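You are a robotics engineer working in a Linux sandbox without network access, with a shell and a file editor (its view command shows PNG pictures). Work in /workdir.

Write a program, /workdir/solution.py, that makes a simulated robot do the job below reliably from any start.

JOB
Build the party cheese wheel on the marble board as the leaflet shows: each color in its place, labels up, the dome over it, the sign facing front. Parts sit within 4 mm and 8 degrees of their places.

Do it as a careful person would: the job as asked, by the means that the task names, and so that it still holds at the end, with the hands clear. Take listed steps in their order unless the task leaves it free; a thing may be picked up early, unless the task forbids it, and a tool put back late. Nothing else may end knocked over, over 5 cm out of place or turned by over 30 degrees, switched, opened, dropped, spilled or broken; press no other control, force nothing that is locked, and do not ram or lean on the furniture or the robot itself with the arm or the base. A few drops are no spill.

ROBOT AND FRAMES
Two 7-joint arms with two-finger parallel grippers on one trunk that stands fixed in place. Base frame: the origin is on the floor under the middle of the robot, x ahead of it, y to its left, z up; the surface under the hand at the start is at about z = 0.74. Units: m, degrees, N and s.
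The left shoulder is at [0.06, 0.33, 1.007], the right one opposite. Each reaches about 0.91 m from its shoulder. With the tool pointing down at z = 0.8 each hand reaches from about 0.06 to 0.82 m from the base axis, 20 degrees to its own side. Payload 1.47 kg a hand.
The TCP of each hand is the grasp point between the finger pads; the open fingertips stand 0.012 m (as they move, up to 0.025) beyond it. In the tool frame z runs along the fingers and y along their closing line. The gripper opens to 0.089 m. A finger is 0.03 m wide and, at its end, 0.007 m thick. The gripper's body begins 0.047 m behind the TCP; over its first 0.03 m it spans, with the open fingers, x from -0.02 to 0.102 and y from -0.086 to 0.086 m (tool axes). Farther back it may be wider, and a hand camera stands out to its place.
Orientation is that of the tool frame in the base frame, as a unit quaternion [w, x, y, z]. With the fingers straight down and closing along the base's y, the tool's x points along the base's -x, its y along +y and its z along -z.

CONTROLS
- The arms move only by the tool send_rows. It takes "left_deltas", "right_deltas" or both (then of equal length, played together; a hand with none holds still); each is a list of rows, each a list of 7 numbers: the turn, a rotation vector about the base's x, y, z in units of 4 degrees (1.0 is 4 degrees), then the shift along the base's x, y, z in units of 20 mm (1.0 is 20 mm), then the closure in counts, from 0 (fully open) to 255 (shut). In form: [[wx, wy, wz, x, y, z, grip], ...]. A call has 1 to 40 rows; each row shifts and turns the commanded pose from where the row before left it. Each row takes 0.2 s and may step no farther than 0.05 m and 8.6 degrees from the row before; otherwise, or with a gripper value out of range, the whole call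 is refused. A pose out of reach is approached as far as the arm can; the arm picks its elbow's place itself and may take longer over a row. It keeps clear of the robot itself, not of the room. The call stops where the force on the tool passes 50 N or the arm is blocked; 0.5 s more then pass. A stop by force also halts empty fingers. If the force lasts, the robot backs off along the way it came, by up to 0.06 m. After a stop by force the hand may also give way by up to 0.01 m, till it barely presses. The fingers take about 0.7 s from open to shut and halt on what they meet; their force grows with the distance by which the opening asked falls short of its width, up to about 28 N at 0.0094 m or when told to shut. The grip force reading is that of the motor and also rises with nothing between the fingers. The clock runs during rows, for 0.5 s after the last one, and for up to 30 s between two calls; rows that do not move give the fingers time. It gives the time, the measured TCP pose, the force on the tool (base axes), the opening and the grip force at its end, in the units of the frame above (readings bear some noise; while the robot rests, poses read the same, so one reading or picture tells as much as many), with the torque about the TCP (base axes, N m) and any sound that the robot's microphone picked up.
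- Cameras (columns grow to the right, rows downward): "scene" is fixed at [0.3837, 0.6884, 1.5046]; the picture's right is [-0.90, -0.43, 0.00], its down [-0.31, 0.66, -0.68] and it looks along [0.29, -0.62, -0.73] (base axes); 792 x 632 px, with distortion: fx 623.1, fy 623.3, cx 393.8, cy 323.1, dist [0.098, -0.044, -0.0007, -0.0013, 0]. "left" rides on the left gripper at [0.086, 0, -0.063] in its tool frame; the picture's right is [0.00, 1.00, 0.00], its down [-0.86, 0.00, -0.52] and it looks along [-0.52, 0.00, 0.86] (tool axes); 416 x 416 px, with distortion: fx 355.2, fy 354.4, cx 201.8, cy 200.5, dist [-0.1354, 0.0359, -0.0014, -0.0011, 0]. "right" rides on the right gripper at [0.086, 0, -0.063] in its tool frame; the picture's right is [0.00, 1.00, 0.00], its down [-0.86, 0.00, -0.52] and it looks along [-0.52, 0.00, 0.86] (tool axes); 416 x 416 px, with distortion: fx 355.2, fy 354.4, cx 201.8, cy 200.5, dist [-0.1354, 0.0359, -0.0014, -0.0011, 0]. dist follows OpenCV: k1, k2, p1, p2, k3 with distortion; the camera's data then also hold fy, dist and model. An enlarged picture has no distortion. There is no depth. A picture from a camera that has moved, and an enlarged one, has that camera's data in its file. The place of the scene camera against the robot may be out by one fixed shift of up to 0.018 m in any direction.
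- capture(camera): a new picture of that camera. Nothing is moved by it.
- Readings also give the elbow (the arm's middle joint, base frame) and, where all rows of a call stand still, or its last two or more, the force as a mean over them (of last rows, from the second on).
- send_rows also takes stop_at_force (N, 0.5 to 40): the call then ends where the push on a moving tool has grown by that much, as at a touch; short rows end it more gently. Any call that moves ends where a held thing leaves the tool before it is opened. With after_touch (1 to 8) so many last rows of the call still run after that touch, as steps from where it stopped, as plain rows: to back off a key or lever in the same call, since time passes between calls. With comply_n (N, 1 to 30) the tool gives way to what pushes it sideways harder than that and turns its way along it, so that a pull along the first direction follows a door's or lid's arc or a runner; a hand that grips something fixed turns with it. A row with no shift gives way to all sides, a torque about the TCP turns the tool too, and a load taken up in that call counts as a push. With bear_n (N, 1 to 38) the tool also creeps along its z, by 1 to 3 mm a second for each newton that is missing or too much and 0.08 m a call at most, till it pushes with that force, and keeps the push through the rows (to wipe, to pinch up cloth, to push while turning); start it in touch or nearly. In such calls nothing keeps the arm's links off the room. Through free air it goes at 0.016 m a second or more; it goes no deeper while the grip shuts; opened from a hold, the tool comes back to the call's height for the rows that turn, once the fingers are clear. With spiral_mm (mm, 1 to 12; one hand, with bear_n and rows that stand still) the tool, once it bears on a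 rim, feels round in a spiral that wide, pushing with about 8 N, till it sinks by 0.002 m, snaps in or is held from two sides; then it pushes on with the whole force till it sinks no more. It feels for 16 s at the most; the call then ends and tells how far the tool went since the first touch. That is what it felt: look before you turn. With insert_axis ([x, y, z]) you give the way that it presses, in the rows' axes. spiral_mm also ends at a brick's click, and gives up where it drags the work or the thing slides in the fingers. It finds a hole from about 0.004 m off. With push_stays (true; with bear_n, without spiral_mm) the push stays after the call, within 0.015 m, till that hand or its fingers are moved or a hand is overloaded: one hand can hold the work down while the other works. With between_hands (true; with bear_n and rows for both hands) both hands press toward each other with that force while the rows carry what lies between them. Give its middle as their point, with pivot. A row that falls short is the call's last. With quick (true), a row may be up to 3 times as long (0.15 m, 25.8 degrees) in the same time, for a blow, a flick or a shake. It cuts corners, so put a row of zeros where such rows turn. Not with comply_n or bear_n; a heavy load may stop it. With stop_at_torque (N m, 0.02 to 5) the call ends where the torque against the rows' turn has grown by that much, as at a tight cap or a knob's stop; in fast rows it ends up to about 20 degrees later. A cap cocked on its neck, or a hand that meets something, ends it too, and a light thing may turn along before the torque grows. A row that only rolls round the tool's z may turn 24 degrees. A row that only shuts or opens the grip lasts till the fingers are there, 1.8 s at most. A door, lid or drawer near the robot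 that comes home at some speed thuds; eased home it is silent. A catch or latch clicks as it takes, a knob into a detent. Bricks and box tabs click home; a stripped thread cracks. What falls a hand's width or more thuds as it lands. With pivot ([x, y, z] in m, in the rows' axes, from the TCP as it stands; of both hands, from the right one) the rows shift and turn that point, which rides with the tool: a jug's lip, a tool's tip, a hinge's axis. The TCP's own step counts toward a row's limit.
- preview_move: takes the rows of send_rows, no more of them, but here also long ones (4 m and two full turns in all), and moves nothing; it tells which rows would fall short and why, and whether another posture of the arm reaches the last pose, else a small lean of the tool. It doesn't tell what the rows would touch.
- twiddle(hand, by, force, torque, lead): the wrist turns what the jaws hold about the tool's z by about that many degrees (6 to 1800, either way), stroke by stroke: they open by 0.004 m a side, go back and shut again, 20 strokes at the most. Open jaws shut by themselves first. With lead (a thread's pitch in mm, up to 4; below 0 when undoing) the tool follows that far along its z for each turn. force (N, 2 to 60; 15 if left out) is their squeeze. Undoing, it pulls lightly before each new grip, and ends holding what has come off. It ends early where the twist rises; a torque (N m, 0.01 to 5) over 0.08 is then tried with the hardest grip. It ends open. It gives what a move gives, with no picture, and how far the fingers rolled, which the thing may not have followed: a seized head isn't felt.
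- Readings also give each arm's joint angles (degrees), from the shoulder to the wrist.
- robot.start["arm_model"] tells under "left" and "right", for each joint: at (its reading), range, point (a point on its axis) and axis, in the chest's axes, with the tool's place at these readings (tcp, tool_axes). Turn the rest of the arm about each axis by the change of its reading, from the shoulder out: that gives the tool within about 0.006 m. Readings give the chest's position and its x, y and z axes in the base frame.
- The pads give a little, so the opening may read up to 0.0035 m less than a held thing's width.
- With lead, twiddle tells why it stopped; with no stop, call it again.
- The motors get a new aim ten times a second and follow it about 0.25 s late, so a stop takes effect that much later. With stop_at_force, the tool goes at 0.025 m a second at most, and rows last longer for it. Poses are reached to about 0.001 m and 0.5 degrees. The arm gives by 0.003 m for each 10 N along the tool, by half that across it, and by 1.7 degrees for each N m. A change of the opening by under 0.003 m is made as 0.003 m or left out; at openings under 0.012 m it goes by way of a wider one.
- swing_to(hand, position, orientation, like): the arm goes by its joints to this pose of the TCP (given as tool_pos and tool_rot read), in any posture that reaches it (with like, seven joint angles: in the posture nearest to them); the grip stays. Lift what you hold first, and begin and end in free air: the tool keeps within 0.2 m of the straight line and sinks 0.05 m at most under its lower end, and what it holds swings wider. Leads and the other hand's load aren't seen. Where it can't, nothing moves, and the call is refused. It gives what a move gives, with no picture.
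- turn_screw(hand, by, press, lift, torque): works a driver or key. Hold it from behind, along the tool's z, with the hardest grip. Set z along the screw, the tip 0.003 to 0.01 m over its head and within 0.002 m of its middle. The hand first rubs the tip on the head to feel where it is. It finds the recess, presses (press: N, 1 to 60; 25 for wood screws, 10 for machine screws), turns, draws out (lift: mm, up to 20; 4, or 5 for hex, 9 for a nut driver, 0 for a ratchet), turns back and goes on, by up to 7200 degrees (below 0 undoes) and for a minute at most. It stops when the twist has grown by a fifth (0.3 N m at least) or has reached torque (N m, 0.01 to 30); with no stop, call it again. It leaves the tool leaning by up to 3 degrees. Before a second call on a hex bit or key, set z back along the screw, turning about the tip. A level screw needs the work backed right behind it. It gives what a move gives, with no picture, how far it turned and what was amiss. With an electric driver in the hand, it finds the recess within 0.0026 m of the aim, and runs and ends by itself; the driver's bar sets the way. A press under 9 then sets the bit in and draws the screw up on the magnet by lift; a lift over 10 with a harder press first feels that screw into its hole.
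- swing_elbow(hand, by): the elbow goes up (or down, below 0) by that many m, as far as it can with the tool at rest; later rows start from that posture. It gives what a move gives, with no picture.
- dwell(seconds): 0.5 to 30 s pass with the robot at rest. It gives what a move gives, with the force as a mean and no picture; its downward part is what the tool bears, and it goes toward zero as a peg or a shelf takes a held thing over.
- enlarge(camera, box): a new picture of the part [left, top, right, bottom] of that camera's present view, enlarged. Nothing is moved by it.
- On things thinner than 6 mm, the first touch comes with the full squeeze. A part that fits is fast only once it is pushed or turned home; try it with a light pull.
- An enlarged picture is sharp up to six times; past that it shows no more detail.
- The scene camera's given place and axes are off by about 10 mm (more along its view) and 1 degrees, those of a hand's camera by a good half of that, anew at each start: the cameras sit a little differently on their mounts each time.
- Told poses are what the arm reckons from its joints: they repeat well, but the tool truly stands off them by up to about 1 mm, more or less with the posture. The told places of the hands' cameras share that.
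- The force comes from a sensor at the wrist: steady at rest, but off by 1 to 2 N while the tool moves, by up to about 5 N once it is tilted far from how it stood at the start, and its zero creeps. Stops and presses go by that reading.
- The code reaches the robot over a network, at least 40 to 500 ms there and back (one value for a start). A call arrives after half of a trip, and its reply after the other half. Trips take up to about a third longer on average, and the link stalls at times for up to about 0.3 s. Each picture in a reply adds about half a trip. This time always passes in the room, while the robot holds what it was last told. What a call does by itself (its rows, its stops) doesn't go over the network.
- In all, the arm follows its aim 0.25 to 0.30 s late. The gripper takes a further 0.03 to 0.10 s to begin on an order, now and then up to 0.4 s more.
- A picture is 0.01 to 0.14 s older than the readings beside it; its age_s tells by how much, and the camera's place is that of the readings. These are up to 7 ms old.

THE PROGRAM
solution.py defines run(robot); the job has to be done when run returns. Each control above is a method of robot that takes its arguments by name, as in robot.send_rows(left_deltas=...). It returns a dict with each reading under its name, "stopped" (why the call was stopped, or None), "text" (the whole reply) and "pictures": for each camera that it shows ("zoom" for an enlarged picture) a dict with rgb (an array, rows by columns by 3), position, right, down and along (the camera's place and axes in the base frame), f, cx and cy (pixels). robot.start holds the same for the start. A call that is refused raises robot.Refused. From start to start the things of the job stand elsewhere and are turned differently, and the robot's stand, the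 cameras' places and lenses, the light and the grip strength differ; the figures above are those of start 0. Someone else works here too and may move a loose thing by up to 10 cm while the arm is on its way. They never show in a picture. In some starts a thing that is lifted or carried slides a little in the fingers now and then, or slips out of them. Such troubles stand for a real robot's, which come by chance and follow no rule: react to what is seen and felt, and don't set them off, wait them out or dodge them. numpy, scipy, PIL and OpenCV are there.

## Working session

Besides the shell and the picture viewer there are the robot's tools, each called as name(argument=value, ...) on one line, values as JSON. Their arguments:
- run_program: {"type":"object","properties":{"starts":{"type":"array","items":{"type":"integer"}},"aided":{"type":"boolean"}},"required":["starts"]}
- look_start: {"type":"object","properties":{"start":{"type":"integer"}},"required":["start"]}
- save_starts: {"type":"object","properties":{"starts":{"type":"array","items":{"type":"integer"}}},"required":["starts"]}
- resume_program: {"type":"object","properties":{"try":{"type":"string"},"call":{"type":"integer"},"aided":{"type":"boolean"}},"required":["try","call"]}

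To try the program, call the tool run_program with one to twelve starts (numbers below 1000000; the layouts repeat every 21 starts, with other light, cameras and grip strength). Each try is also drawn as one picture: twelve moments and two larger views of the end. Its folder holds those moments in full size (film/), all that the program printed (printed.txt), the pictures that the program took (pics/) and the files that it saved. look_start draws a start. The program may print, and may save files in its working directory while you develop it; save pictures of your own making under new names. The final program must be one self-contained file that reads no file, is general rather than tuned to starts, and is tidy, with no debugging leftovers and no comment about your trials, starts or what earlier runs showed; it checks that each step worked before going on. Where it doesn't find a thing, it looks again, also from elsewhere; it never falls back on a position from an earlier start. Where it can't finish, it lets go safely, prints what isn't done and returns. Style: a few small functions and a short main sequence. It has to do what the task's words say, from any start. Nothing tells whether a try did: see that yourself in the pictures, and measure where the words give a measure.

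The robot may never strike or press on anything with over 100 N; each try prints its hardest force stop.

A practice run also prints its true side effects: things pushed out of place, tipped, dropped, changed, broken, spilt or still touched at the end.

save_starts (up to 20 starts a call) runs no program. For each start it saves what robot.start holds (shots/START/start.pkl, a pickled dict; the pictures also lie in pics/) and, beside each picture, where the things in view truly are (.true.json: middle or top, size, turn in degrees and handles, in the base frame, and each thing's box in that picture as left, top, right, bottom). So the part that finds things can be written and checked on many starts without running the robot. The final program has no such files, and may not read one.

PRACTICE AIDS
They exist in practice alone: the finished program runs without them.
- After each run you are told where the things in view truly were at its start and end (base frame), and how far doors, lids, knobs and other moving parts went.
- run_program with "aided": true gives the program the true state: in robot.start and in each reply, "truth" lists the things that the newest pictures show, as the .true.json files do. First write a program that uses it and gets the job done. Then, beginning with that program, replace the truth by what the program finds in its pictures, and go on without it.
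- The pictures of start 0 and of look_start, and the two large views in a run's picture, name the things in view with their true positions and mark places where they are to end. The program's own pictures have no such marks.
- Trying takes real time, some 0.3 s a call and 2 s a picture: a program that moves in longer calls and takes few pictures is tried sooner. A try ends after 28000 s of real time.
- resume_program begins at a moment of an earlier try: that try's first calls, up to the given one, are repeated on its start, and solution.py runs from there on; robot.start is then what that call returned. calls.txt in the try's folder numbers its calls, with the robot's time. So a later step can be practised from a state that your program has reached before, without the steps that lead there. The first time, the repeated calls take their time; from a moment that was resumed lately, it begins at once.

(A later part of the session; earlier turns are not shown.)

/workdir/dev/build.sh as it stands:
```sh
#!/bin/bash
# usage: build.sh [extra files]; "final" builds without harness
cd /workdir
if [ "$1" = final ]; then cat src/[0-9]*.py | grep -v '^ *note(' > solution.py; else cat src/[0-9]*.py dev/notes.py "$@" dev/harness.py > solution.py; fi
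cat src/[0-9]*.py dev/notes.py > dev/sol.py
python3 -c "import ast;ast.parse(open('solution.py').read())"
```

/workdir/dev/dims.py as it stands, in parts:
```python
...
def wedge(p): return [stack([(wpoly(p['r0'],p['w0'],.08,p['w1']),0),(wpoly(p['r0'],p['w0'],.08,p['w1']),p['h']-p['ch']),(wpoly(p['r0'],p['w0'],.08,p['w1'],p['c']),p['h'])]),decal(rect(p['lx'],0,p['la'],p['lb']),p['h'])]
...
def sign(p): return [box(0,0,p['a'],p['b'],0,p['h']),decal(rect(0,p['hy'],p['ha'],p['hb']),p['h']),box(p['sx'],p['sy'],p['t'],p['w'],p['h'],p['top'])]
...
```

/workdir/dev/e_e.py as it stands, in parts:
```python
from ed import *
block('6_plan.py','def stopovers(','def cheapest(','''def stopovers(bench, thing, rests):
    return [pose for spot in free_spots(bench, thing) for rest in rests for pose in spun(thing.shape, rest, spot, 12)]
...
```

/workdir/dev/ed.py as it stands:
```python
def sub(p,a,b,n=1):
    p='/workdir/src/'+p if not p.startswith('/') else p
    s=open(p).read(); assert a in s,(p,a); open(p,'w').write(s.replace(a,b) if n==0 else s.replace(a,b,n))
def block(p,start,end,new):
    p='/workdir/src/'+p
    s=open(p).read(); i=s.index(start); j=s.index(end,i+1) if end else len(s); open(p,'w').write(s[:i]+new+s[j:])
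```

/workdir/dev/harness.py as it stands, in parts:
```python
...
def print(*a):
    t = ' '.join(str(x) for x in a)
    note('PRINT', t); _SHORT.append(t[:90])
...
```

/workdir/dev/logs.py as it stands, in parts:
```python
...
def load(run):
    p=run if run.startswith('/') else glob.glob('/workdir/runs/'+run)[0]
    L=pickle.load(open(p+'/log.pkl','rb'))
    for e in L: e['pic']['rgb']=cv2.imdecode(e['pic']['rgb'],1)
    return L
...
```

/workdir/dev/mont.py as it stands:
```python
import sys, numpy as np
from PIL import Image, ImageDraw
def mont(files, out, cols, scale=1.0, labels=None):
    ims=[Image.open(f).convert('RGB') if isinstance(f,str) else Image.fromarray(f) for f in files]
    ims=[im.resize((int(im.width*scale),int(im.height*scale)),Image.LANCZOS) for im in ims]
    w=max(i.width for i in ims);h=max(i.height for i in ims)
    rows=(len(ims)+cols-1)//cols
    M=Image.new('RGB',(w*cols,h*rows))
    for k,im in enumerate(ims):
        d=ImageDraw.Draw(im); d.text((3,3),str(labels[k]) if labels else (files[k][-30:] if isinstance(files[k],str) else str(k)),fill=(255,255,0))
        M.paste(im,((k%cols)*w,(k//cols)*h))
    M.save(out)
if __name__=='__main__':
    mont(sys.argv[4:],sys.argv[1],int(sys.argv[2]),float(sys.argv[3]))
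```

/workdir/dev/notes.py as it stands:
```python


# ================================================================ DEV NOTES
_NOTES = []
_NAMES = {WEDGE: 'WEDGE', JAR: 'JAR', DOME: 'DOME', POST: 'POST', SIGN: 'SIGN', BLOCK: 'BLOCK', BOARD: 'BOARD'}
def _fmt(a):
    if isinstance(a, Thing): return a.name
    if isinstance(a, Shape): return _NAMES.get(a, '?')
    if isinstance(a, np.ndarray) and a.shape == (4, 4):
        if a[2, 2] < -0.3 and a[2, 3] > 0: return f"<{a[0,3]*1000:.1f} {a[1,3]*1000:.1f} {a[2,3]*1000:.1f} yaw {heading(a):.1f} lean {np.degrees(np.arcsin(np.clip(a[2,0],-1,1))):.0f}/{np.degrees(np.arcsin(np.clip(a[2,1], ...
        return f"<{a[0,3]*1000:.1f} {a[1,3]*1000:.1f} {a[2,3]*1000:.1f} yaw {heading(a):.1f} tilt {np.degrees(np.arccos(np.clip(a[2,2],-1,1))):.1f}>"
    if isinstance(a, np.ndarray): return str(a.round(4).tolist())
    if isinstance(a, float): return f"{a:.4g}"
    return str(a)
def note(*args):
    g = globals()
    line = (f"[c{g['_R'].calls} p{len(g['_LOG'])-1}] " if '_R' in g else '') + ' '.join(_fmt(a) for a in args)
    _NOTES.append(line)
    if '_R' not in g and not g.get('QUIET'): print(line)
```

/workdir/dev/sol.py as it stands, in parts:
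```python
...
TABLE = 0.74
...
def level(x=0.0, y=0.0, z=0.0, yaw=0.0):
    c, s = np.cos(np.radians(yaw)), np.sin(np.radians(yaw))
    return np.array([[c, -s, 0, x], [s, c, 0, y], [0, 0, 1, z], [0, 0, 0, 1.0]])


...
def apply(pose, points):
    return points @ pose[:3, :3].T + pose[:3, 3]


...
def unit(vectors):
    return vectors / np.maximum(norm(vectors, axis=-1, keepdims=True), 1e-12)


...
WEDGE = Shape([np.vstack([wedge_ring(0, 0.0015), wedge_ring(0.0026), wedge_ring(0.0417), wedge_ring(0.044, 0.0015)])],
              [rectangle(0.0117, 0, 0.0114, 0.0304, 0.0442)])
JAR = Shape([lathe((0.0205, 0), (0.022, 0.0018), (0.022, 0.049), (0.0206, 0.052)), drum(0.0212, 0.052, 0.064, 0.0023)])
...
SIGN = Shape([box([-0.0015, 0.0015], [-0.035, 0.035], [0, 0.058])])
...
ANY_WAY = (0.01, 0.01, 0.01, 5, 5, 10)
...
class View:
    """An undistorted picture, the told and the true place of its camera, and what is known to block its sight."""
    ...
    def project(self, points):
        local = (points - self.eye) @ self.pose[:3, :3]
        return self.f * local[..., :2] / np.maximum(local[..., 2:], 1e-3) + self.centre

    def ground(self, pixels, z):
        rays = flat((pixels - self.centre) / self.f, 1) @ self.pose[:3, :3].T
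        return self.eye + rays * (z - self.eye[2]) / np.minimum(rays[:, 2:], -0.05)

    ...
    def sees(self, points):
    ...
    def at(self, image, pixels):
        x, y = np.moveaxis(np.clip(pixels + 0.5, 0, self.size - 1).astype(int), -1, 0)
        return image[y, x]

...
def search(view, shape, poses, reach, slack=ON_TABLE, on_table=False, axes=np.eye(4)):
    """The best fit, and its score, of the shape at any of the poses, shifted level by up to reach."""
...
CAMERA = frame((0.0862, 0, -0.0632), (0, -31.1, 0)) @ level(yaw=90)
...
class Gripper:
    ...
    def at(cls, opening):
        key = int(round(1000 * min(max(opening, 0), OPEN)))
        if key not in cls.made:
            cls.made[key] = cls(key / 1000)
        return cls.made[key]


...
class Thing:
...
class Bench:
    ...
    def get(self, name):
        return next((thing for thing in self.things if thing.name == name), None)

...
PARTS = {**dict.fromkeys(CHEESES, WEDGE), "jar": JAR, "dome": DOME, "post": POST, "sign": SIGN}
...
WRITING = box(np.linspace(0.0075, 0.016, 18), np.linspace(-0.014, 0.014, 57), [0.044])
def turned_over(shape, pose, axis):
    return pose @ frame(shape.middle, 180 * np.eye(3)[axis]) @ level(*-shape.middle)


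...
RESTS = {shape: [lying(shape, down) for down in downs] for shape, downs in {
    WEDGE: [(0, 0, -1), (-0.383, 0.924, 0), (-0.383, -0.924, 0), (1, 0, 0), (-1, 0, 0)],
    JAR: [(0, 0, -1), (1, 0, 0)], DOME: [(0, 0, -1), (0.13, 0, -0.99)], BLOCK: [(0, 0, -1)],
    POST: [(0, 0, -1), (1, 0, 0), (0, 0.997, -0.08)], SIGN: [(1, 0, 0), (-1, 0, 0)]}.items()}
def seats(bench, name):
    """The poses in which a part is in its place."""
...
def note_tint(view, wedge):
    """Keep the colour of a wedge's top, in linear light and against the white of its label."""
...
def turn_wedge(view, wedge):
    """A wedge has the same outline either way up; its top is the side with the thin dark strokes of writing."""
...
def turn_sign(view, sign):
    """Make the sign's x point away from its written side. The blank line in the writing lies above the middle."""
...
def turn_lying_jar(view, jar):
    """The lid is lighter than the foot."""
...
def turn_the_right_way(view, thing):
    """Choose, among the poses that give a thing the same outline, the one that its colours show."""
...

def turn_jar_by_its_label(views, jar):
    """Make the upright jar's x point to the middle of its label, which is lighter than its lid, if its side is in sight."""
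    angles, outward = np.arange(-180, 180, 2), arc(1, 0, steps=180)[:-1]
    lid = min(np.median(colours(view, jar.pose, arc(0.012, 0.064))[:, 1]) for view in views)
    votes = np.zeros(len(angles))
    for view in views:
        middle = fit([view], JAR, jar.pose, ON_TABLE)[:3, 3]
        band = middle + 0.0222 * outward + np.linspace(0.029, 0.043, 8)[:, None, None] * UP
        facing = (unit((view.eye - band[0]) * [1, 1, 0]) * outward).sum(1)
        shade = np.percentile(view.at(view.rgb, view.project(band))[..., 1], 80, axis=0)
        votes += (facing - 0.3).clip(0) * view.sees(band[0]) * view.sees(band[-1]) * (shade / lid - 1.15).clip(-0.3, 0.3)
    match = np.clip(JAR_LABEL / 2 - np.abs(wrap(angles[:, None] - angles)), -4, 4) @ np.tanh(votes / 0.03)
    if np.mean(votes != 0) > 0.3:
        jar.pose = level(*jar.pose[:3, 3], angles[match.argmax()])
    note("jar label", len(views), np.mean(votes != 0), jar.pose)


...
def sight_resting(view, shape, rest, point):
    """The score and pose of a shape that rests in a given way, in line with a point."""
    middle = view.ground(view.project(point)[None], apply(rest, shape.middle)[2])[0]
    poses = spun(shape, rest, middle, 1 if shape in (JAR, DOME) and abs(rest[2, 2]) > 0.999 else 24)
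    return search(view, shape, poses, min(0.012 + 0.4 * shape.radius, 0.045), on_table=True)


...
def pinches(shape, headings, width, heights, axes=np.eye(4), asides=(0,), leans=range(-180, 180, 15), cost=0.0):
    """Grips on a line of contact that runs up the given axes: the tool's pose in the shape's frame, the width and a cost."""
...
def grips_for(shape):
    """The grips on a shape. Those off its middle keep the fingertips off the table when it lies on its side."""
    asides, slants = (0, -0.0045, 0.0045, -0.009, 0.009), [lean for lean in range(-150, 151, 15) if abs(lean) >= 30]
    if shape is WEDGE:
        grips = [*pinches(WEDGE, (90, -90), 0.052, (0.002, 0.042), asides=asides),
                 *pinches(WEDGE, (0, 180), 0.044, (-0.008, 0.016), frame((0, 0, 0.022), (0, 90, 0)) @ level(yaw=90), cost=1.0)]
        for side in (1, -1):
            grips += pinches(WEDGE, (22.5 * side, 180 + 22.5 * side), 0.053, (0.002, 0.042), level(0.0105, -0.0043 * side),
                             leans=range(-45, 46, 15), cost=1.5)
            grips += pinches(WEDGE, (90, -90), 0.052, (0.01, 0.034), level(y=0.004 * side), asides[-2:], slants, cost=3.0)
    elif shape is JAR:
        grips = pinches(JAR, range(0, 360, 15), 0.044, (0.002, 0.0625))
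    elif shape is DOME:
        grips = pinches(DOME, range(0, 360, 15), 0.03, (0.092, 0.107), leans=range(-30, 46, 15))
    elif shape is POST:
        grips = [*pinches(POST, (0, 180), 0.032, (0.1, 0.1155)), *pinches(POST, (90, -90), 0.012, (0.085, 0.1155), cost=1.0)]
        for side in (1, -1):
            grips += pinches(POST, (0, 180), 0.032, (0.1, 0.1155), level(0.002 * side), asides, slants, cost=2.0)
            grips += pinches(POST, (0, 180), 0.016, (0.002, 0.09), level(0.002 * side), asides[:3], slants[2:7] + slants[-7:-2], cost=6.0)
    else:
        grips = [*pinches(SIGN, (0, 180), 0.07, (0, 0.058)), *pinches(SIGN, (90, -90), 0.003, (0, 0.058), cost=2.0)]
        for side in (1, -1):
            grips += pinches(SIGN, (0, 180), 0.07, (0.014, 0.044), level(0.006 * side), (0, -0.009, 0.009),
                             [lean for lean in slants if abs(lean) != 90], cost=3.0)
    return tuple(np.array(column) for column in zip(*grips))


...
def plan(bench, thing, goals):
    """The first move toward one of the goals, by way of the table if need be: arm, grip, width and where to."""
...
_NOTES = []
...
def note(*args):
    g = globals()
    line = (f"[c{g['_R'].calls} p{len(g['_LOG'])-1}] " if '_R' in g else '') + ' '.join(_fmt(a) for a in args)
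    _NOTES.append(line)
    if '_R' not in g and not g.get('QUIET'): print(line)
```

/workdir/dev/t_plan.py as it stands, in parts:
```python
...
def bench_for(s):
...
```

```bash
cd /workdir/dev && cat ../runs/035_start31094/pics/535_zoom.json; echo; cat > t_ink.py <<'E'
from logs import *
import sol,json
sol.QUIET=True
def V(run,n):
    f=f'/workdir/runs/{run}/pics/{n:03d}_zoom'; j=json.load(open(f+'.json')); j['rgb']=cv2.imread(f+'.png')[...,::-1]
    told=np.eye(4); told[:3,:3]=np.array([j['right'],j['down'],j['along']]).T; told[:3,3]=j['position']
    return View(j,told,np.eye(4),[])
if __name__=='__main__':
  run='035_start31094'
  for ns in ((523,528,532,535,541),(570,574,578,581,587),(662,665,669,672),(409,412,416,419),(704,707,711,714)):
    vs=[V(run,n) for n in ns]; v=vs[1]; p=v.ground(v.size[None]/2,TABLE+.025)[0]
    s,pose=max((sight_resting(v,WEDGE,r,p) for r in RESTS[WEDGE]),key=lambda x:x[0])
    for n,v in zip(ns,vs):
        s,q=search(v,WEDGE,[pose],0.012,ANY_WAY); w=Thing('w',WEDGE,q)
        sight=unit(v.eye-w.middle)@q[:3,2]; label=apply(q if sight>0 else turned_over(WEDGE,q,0),WRITING)
        sh=v.at(v.rgb,v.project(label)).min(1).reshape(18,57)
        ink=cv2.morphologyEx(sh,cv2.MORPH_BLACKHAT,np.ones((1,9))).mean()/v.rgb.mean()
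        print(n,'score %.2f sight %.2f ink %.3f limit %.3f'%(s,sight,ink,0.02+0.025*abs(sight)))
    print()
E
python3 t_ink.py
```

```text
{"position": [0.523, -0.0265, 0.9953], "right": [-0.6103, -0.7922, -0.0013], "down": [-0.6712, 0.5161, 0.5322], "along": [-0.4208, 0.3257, -0.8467], "f": 939.0, "cx": 213.9, "cy": 218.5, "age_s": 0.048}
523 score 0.94 sight -0.33 ink 0.005 limit 0.028
528 score 0.93 sight -0.49 ink 0.003 limit 0.032
532 score 0.87 sight 0.28 ink 0.051 limit 0.027
535 score 0.87 sight 0.30 ink 0.021 limit 0.028
541 score 0.97 sight -0.76 ink 0.009 limit 0.039

570 score 0.93 sight -0.31 ink 0.004 limit 0.028
574 score 0.93 sight -0.49 ink 0.004 limit 0.032
578 score 0.87 sight 0.28 ink 0.046 limit 0.027
581 score 0.88 sight 0.30 ink 0.022 limit 0.028
587 score 0.97 sight -0.76 ink 0.009 limit 0.039

662 score 0.94 sight -0.31 ink 0.004 limit 0.028
665 score 0.93 sight -0.49 ink 0.004 limit 0.032
669 score 0.88 sight 0.28 ink 0.052 limit 0.027
672 score 0.87 sight 0.30 ink 0.021 limit 0.027

409 score 0.94 sight -0.01 ink 0.007 limit 0.020
412 score 0.96 sight -0.48 ink 0.005 limit 0.032
416 score 0.94 sight 0.47 ink 0.065 limit 0.032
419 score 0.97 sight 0.01 ink 0.003 limit 0.020

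704 score 0.92 sight -0.12 ink 0.016 limit 0.023
707 score 0.94 sight -0.50 ink 0.004 limit 0.033
711 score 0.92 sight 0.42 ink 0.054 limit 0.031
714 score 0.83 sight 0.09 ink 0.003 limit 0.022
```

```bash
cd /workdir/dev && cp -r ../src src_034 && sed -n 176,225p ../src/5_survey.py && grep -n "turn_the_right_way" -B1 ../src/*.py
```

```text
            wedges[row].name = names[column]


def turn_wedge(view, wedge):
    """A wedge has the same outline either way up; its top is the side with the thin dark strokes of writing."""
    sight = unit(view.eye - wedge.middle) @ wedge.pose[:3, 2]
    poses = [wedge.pose, turned_over(WEDGE, wedge.pose, 0)][::1 if sight > 0 else -1]
    label = apply(poses[0], WRITING)
    if abs(sight) > 0.25 and view.sees(label).mean() > 0.87:
        shades = view.at(view.rgb, view.project(label)).min(1).reshape(18, 57)
        ink = cv2.morphologyEx(shades, cv2.MORPH_BLACKHAT, np.ones((1, 9))).mean() / view.rgb.mean()
        note("label", sight, float(ink))
        wedge.pose = poses[int(ink < 0.02 + 0.025 * abs(sight))]


def turn_sign(view, sign):
    """Make the sign's x point away from its written side. The blank line in the writing lies above the middle."""
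    sight = unit(view.eye - sign.middle) @ sign.pose[:3, 0]
    face = apply(sign.pose, box([0.0015 * np.sign(sight)], np.linspace(-0.028, 0.028, 40), np.linspace(0.017, 0.041, 13)))
    if abs(sight) > 0.2 and view.sees(face).mean() > 0.95:
        red = view.at(view.rgb, view.project(face))[:, 0].reshape(40, 13)
        ink = (red < 0.75 * np.percentile(red, 85, axis=0)).mean(0)
        note("ink", sight, ink)
        if (ink.mean() > 0.05) != (sight < 0):
            sign.pose = turned_over(SIGN, sign.pose, 2)
        if ink[-3:].mean() > ink[:3].mean() + 0.1:
            sign.pose = turned_over(SIGN, sign.pose, 0)


def turn_lying_jar(view, jar):
    """The lid is lighter than the foot."""
    lid, foot = (colours(view, jar.pose, np.vstack([toward(view, jar.pose) * 0.022 + z * UP for z in zs])) for zs in
                 (np.linspace(0.055, 0.06, 10), np.linspace(0.004, 0.009, 10)))
    note("lid", lid.mean(0), foot.mean(0))
    if len(lid) and len(foot) and np.ptp(np.median(foot, axis=0)) > np.ptp(np.median(lid, axis=0)):
        jar.pose = turned_over(JAR, jar.pose, 0)


def toward(view, pose):
    """The direction to the camera, in a thing's own x and y."""
    return unit(apply(inv(pose), view.eye) * [1, 1, 0])


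def turn_the_right_way(view, thing):
    """Choose, among the poses that give a thing the same outline, the one that its colours show."""
    if thing.shape is WEDGE:
        turn_wedge(view, thing)
        note_tint(view, thing)
    elif thing.shape is SIGN:
        turn_sign(view, thing)
../src/5_survey.py-218-
../src/5_survey.py:219:def turn_the_right_way(view, thing):
--
../src/5_survey.py-263-    for view in views:
../src/5_survey.py:264:        turn_the_right_way(view, thing)
--
../src/5_survey.py-303-    for view in views:
../src/5_survey.py:304:        turn_the_right_way(view, thing)
--
../src/7_handling.py-14-    name, pose = thing.name, thing.pose
../src/7_handling.py:15:    turn_the_right_way(view, thing)
```

```bash
cd /workdir/dev && python3 - <<'E'
from ed import *
block('5_survey.py','def turn_wedge(view, wedge):','def turn_sign(','''def writing_on_top(view, wedge):
    """From -1 to 1: how well the view agrees with the thin dark strokes of writing being on the wedge's top, not its bottom."""
    sight = unit(view.eye - wedge.middle) @ wedge.pose[:3, 2]
    label = apply(wedge.pose if sight > 0 else turned_over(WEDGE, wedge.pose, 0), WRITING)
    if abs(sight) < 0.25 or view.sees(label).mean() < 0.87:
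        return 0
    shades = view.at(view.rgb, view.project(label)).min(1).reshape(18, 57)
    ink = cv2.morphologyEx(shades, cv2.MORPH_BLACKHAT, np.ones((1, 9))).mean() / view.rgb.mean()
    note("label", sight, float(ink))
    return np.sign(sight) * min(ink / (0.02 + 0.025 * abs(sight)) - 1, 1)


''')
block('5_survey.py','def turn_the_right_way(view, thing):','def turn_jar_by_its_label(','''def turn_the_right_way(views, thing):
    """Choose, among the poses that give a thing the same outline, the one that its colours show."""
    if thing.shape is WEDGE and sum(writing_on_top(view, thing) for view in views) < 0:
        thing.pose = turned_over(WEDGE, thing.pose, 0)
    for view in views:
        if thing.shape is WEDGE:
            note_tint(view, thing)
        elif thing.shape is SIGN:
            turn_sign(view, thing)
        elif thing.shape is JAR and abs(thing.pose[2, 2]) < 0.5:
            turn_lying_jar(view, thing)


''')
sub('5_survey.py','''    for view in views:
        turn_the_right_way(view, thing)
''','''    turn_the_right_way(views, thing)
''',0)
sub('7_handling.py','turn_the_right_way(view, thing)','turn_the_right_way([view], thing)')
sub('6_plan.py','''        grips = [*pinches(SIGN, (0, 180), 0.07, (0, 0.058)), *pinches(SIGN, (90, -90), 0.003, (0, 0.058), cost=2.0)]
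''','''        # With the camera in its plane, a sign held by its edges does not show how it has turned in the fingers.
        grips = [(pose, width, cost + 3 * (abs((pose @ CAMERA)[0, 3]) < 0.015)) for pose, width, cost in pinches(SIGN, (0, 180), 0.07, (0, 0.058))]
        grips += pinches(SIGN, (90, -90), 0.003, (0, 0.058), cost=2.0)
''')
E
diff -r src_034 ../src; cat ../src/[0-9]*.py notes.py > sol.py
cat > t_tmp.py <<'E'
from t_plan import *
import itertools
for s in (0,1,4,9):
    out=[]
    for dx,dy,yaw in ((0,0,0),(.04,0,0),(.06,-.04,0),(0,-.08,0),(.03,.03,20),(.03,-.03,-25),(-.08,0,0)):
        b=bench_for(s); th=b.get('sign'); bl=b.get('block')
        for n in PARTS:
            if n!='sign': b.get(n) and setattr(b.get(n),'pose',seats(b,n)[0])
        c=bl.pose[:3,3]; M=level(*(c+[dx,dy,0]),yaw)@level(*-c); th.pose=M@th.pose; bl.pose=M@bl.pose
        try:
            arm,g,w,goal=plan(b,th,seats(b,'sign')); l=sol._NOTES[-1].split()
            out.append('%.2f/%.2f:%s n%s c%.1f w%d l%.0f'%(*th.pose[:2,3],arm.hand[0],l[3] if 0 else sol._NOTES[-1].split()[3],float(l[4]),w*1000,np.degrees(np.arcsin((goal@g)[2,0]))))
        except Trouble: out.append('none')
    print(s,' | '.join(out),flush=True)
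E
timeout 550 python3 t_tmp.py
```

```text
diff -r src_034/5_survey.py ../src/5_survey.py
179,180c179,180
< def turn_wedge(view, wedge):
<     """A wedge has the same outline either way up; its top is the side with the thin dark strokes of writing."""
---
> def writing_on_top(view, wedge):
>     """From -1 to 1: how well the view agrees with the thin dark strokes of writing being on the wedge's top, not its bottom."""
182,188c182,188
<     poses = [wedge.pose, turned_over(WEDGE, wedge.pose, 0)][::1 if sight > 0 else -1]
<     label = apply(poses[0], WRITING)
<     if abs(sight) > 0.25 and view.sees(label).mean() > 0.87:
<         shades = view.at(view.rgb, view.project(label)).min(1).reshape(18, 57)
<         ink = cv2.morphologyEx(shades, cv2.MORPH_BLACKHAT, np.ones((1, 9))).mean() / view.rgb.mean()
<         note("label", sight, float(ink))
<         wedge.pose = poses[int(ink < 0.02 + 0.025 * abs(sight))]
---
>     label = apply(wedge.pose if sight > 0 else turned_over(WEDGE, wedge.pose, 0), WRITING)
>     if abs(sight) < 0.25 or view.sees(label).mean() < 0.87:
>         return 0
>     shades = view.at(view.rgb, view.project(label)).min(1).reshape(18, 57)
>     ink = cv2.morphologyEx(shades, cv2.MORPH_BLACKHAT, np.ones((1, 9))).mean() / view.rgb.mean()
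>     note("label", sight, float(ink))
>     return np.sign(sight) * min(ink / (0.02 + 0.025 * abs(sight)) - 1, 1)
219c219
< def turn_the_right_way(view, thing):
---
> def turn_the_right_way(views, thing):
221,227c221,229
<     if thing.shape is WEDGE:
<         turn_wedge(view, thing)
<         note_tint(view, thing)
<     elif thing.shape is SIGN:
<         turn_sign(view, thing)
<     elif thing.shape is JAR and abs(thing.pose[2, 2]) < 0.5:
<         turn_lying_jar(view, thing)
---
>     if thing.shape is WEDGE and sum(writing_on_top(view, thing) for view in views) < 0:
>         thing.pose = turned_over(WEDGE, thing.pose, 0)
>     for view in views:
>         if thing.shape is WEDGE:
>             note_tint(view, thing)
>         elif thing.shape is SIGN:
>             turn_sign(view, thing)
>         elif thing.shape is JAR and abs(thing.pose[2, 2]) < 0.5:
>             turn_lying_jar(view, thing)
263,264c265
<     for view in views:
<         turn_the_right_way(view, thing)
---
>     turn_the_right_way(views, thing)
303,304c304
<     for view in views:
<         turn_the_right_way(view, thing)
---
>     turn_the_right_way(views, thing)
diff -r src_034/6_plan.py ../src/6_plan.py
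44c44,46
<         grips = [*pinches(SIGN, (0, 180), 0.07, (0, 0.058)), *pinches(SIGN, (90, -90), 0.003, (0, 0.058), cost=2.0)]
---
>         # With the camera in its plane, a sign held by its edges does not show how it has turned in the fingers.
>         grips = [(pose, width, cost + 3 * (abs((pose @ CAMERA)[0, 3]) < 0.015)) for pose, width, cost in pinches(SIGN, (0, 180), 0.07, (0, 0.058))]
>         grips += pinches(SIGN, (90, -90), 0.003, (0, 0.058), cost=2.0)
diff -r src_034/7_handling.py ../src/7_handling.py
15c15
<     turn_the_right_way(view, thing)
---
>     turn_the_right_way([view], thing)
0 0.78/-0.34:r n1 c5.3 w70 l30 | 0.82/-0.34:r n1 c5.3 w70 l30 | 0.84/-0.38:r n1 c5.4 w70 l30 | 0.78/-0.42:r n1 c5.3 w70 l30 | 0.82/-0.30:r n1 c5.3 w70 l30 | 0.80/-0.36:r n1 c5.3 w70 l30 | 0.70/-0.34:r n1 c5.5 w70 l30
1 0.84/-0.33:r n1 c5.5 w70 l30 | 0.88/-0.33:r n1 c7.1 w70 l30 | 0.90/-0.37:r n1 c8.4 w70 l60 | 0.84/-0.41:r n1 c5.5 w70 l30 | 0.88/-0.30:r n1 c10.0 w70 l45 | 0.86/-0.36:r n1 c8.7 w70 l60 | 0.76/-0.33:r n1 c5.3 w70 l30
4 0.78/-0.29:r n1 c5.3 w70 l30 | 0.82/-0.29:r n1 c5.3 w70 l30 | 0.84/-0.33:r n1 c5.4 w70 l30 | 0.78/-0.37:r n1 c5.3 w70 l30 | 0.82/-0.26:r n1 c5.3 w70 l30 | 0.80/-0.31:r n1 c5.3 w70 l30 | 0.70/-0.29:r n1 c5.5 w70 l30
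9 0.72/-0.32:r n1 c5.2 w70 l30 | 0.76/-0.32:r n1 c4.8 w70 l30 | 0.78/-0.36:r n1 c4.8 w70 l30 | 0.72/-0.40:r n1 c4.9 w70 l30 | 0.76/-0.29:r n1 c4.8 w70 l30 | 0.74/-0.35:r n1 c4.8 w70 l30 | 0.64/-0.32:r n1 c5.2 w70 l30
```

```bash
cd /workdir && dev/build.sh final && cp solution.py dev/final_036.py && diff dev/final_034.py solution.py | grep -c '^[<>]' && python3 -m pyflakes solution.py 2>/dev/null; grep -c "note(" solution.py; awk '{ if (length($0)>m) m=length($0) } END {print m}' solution.py
```

```text
46
0
148
```

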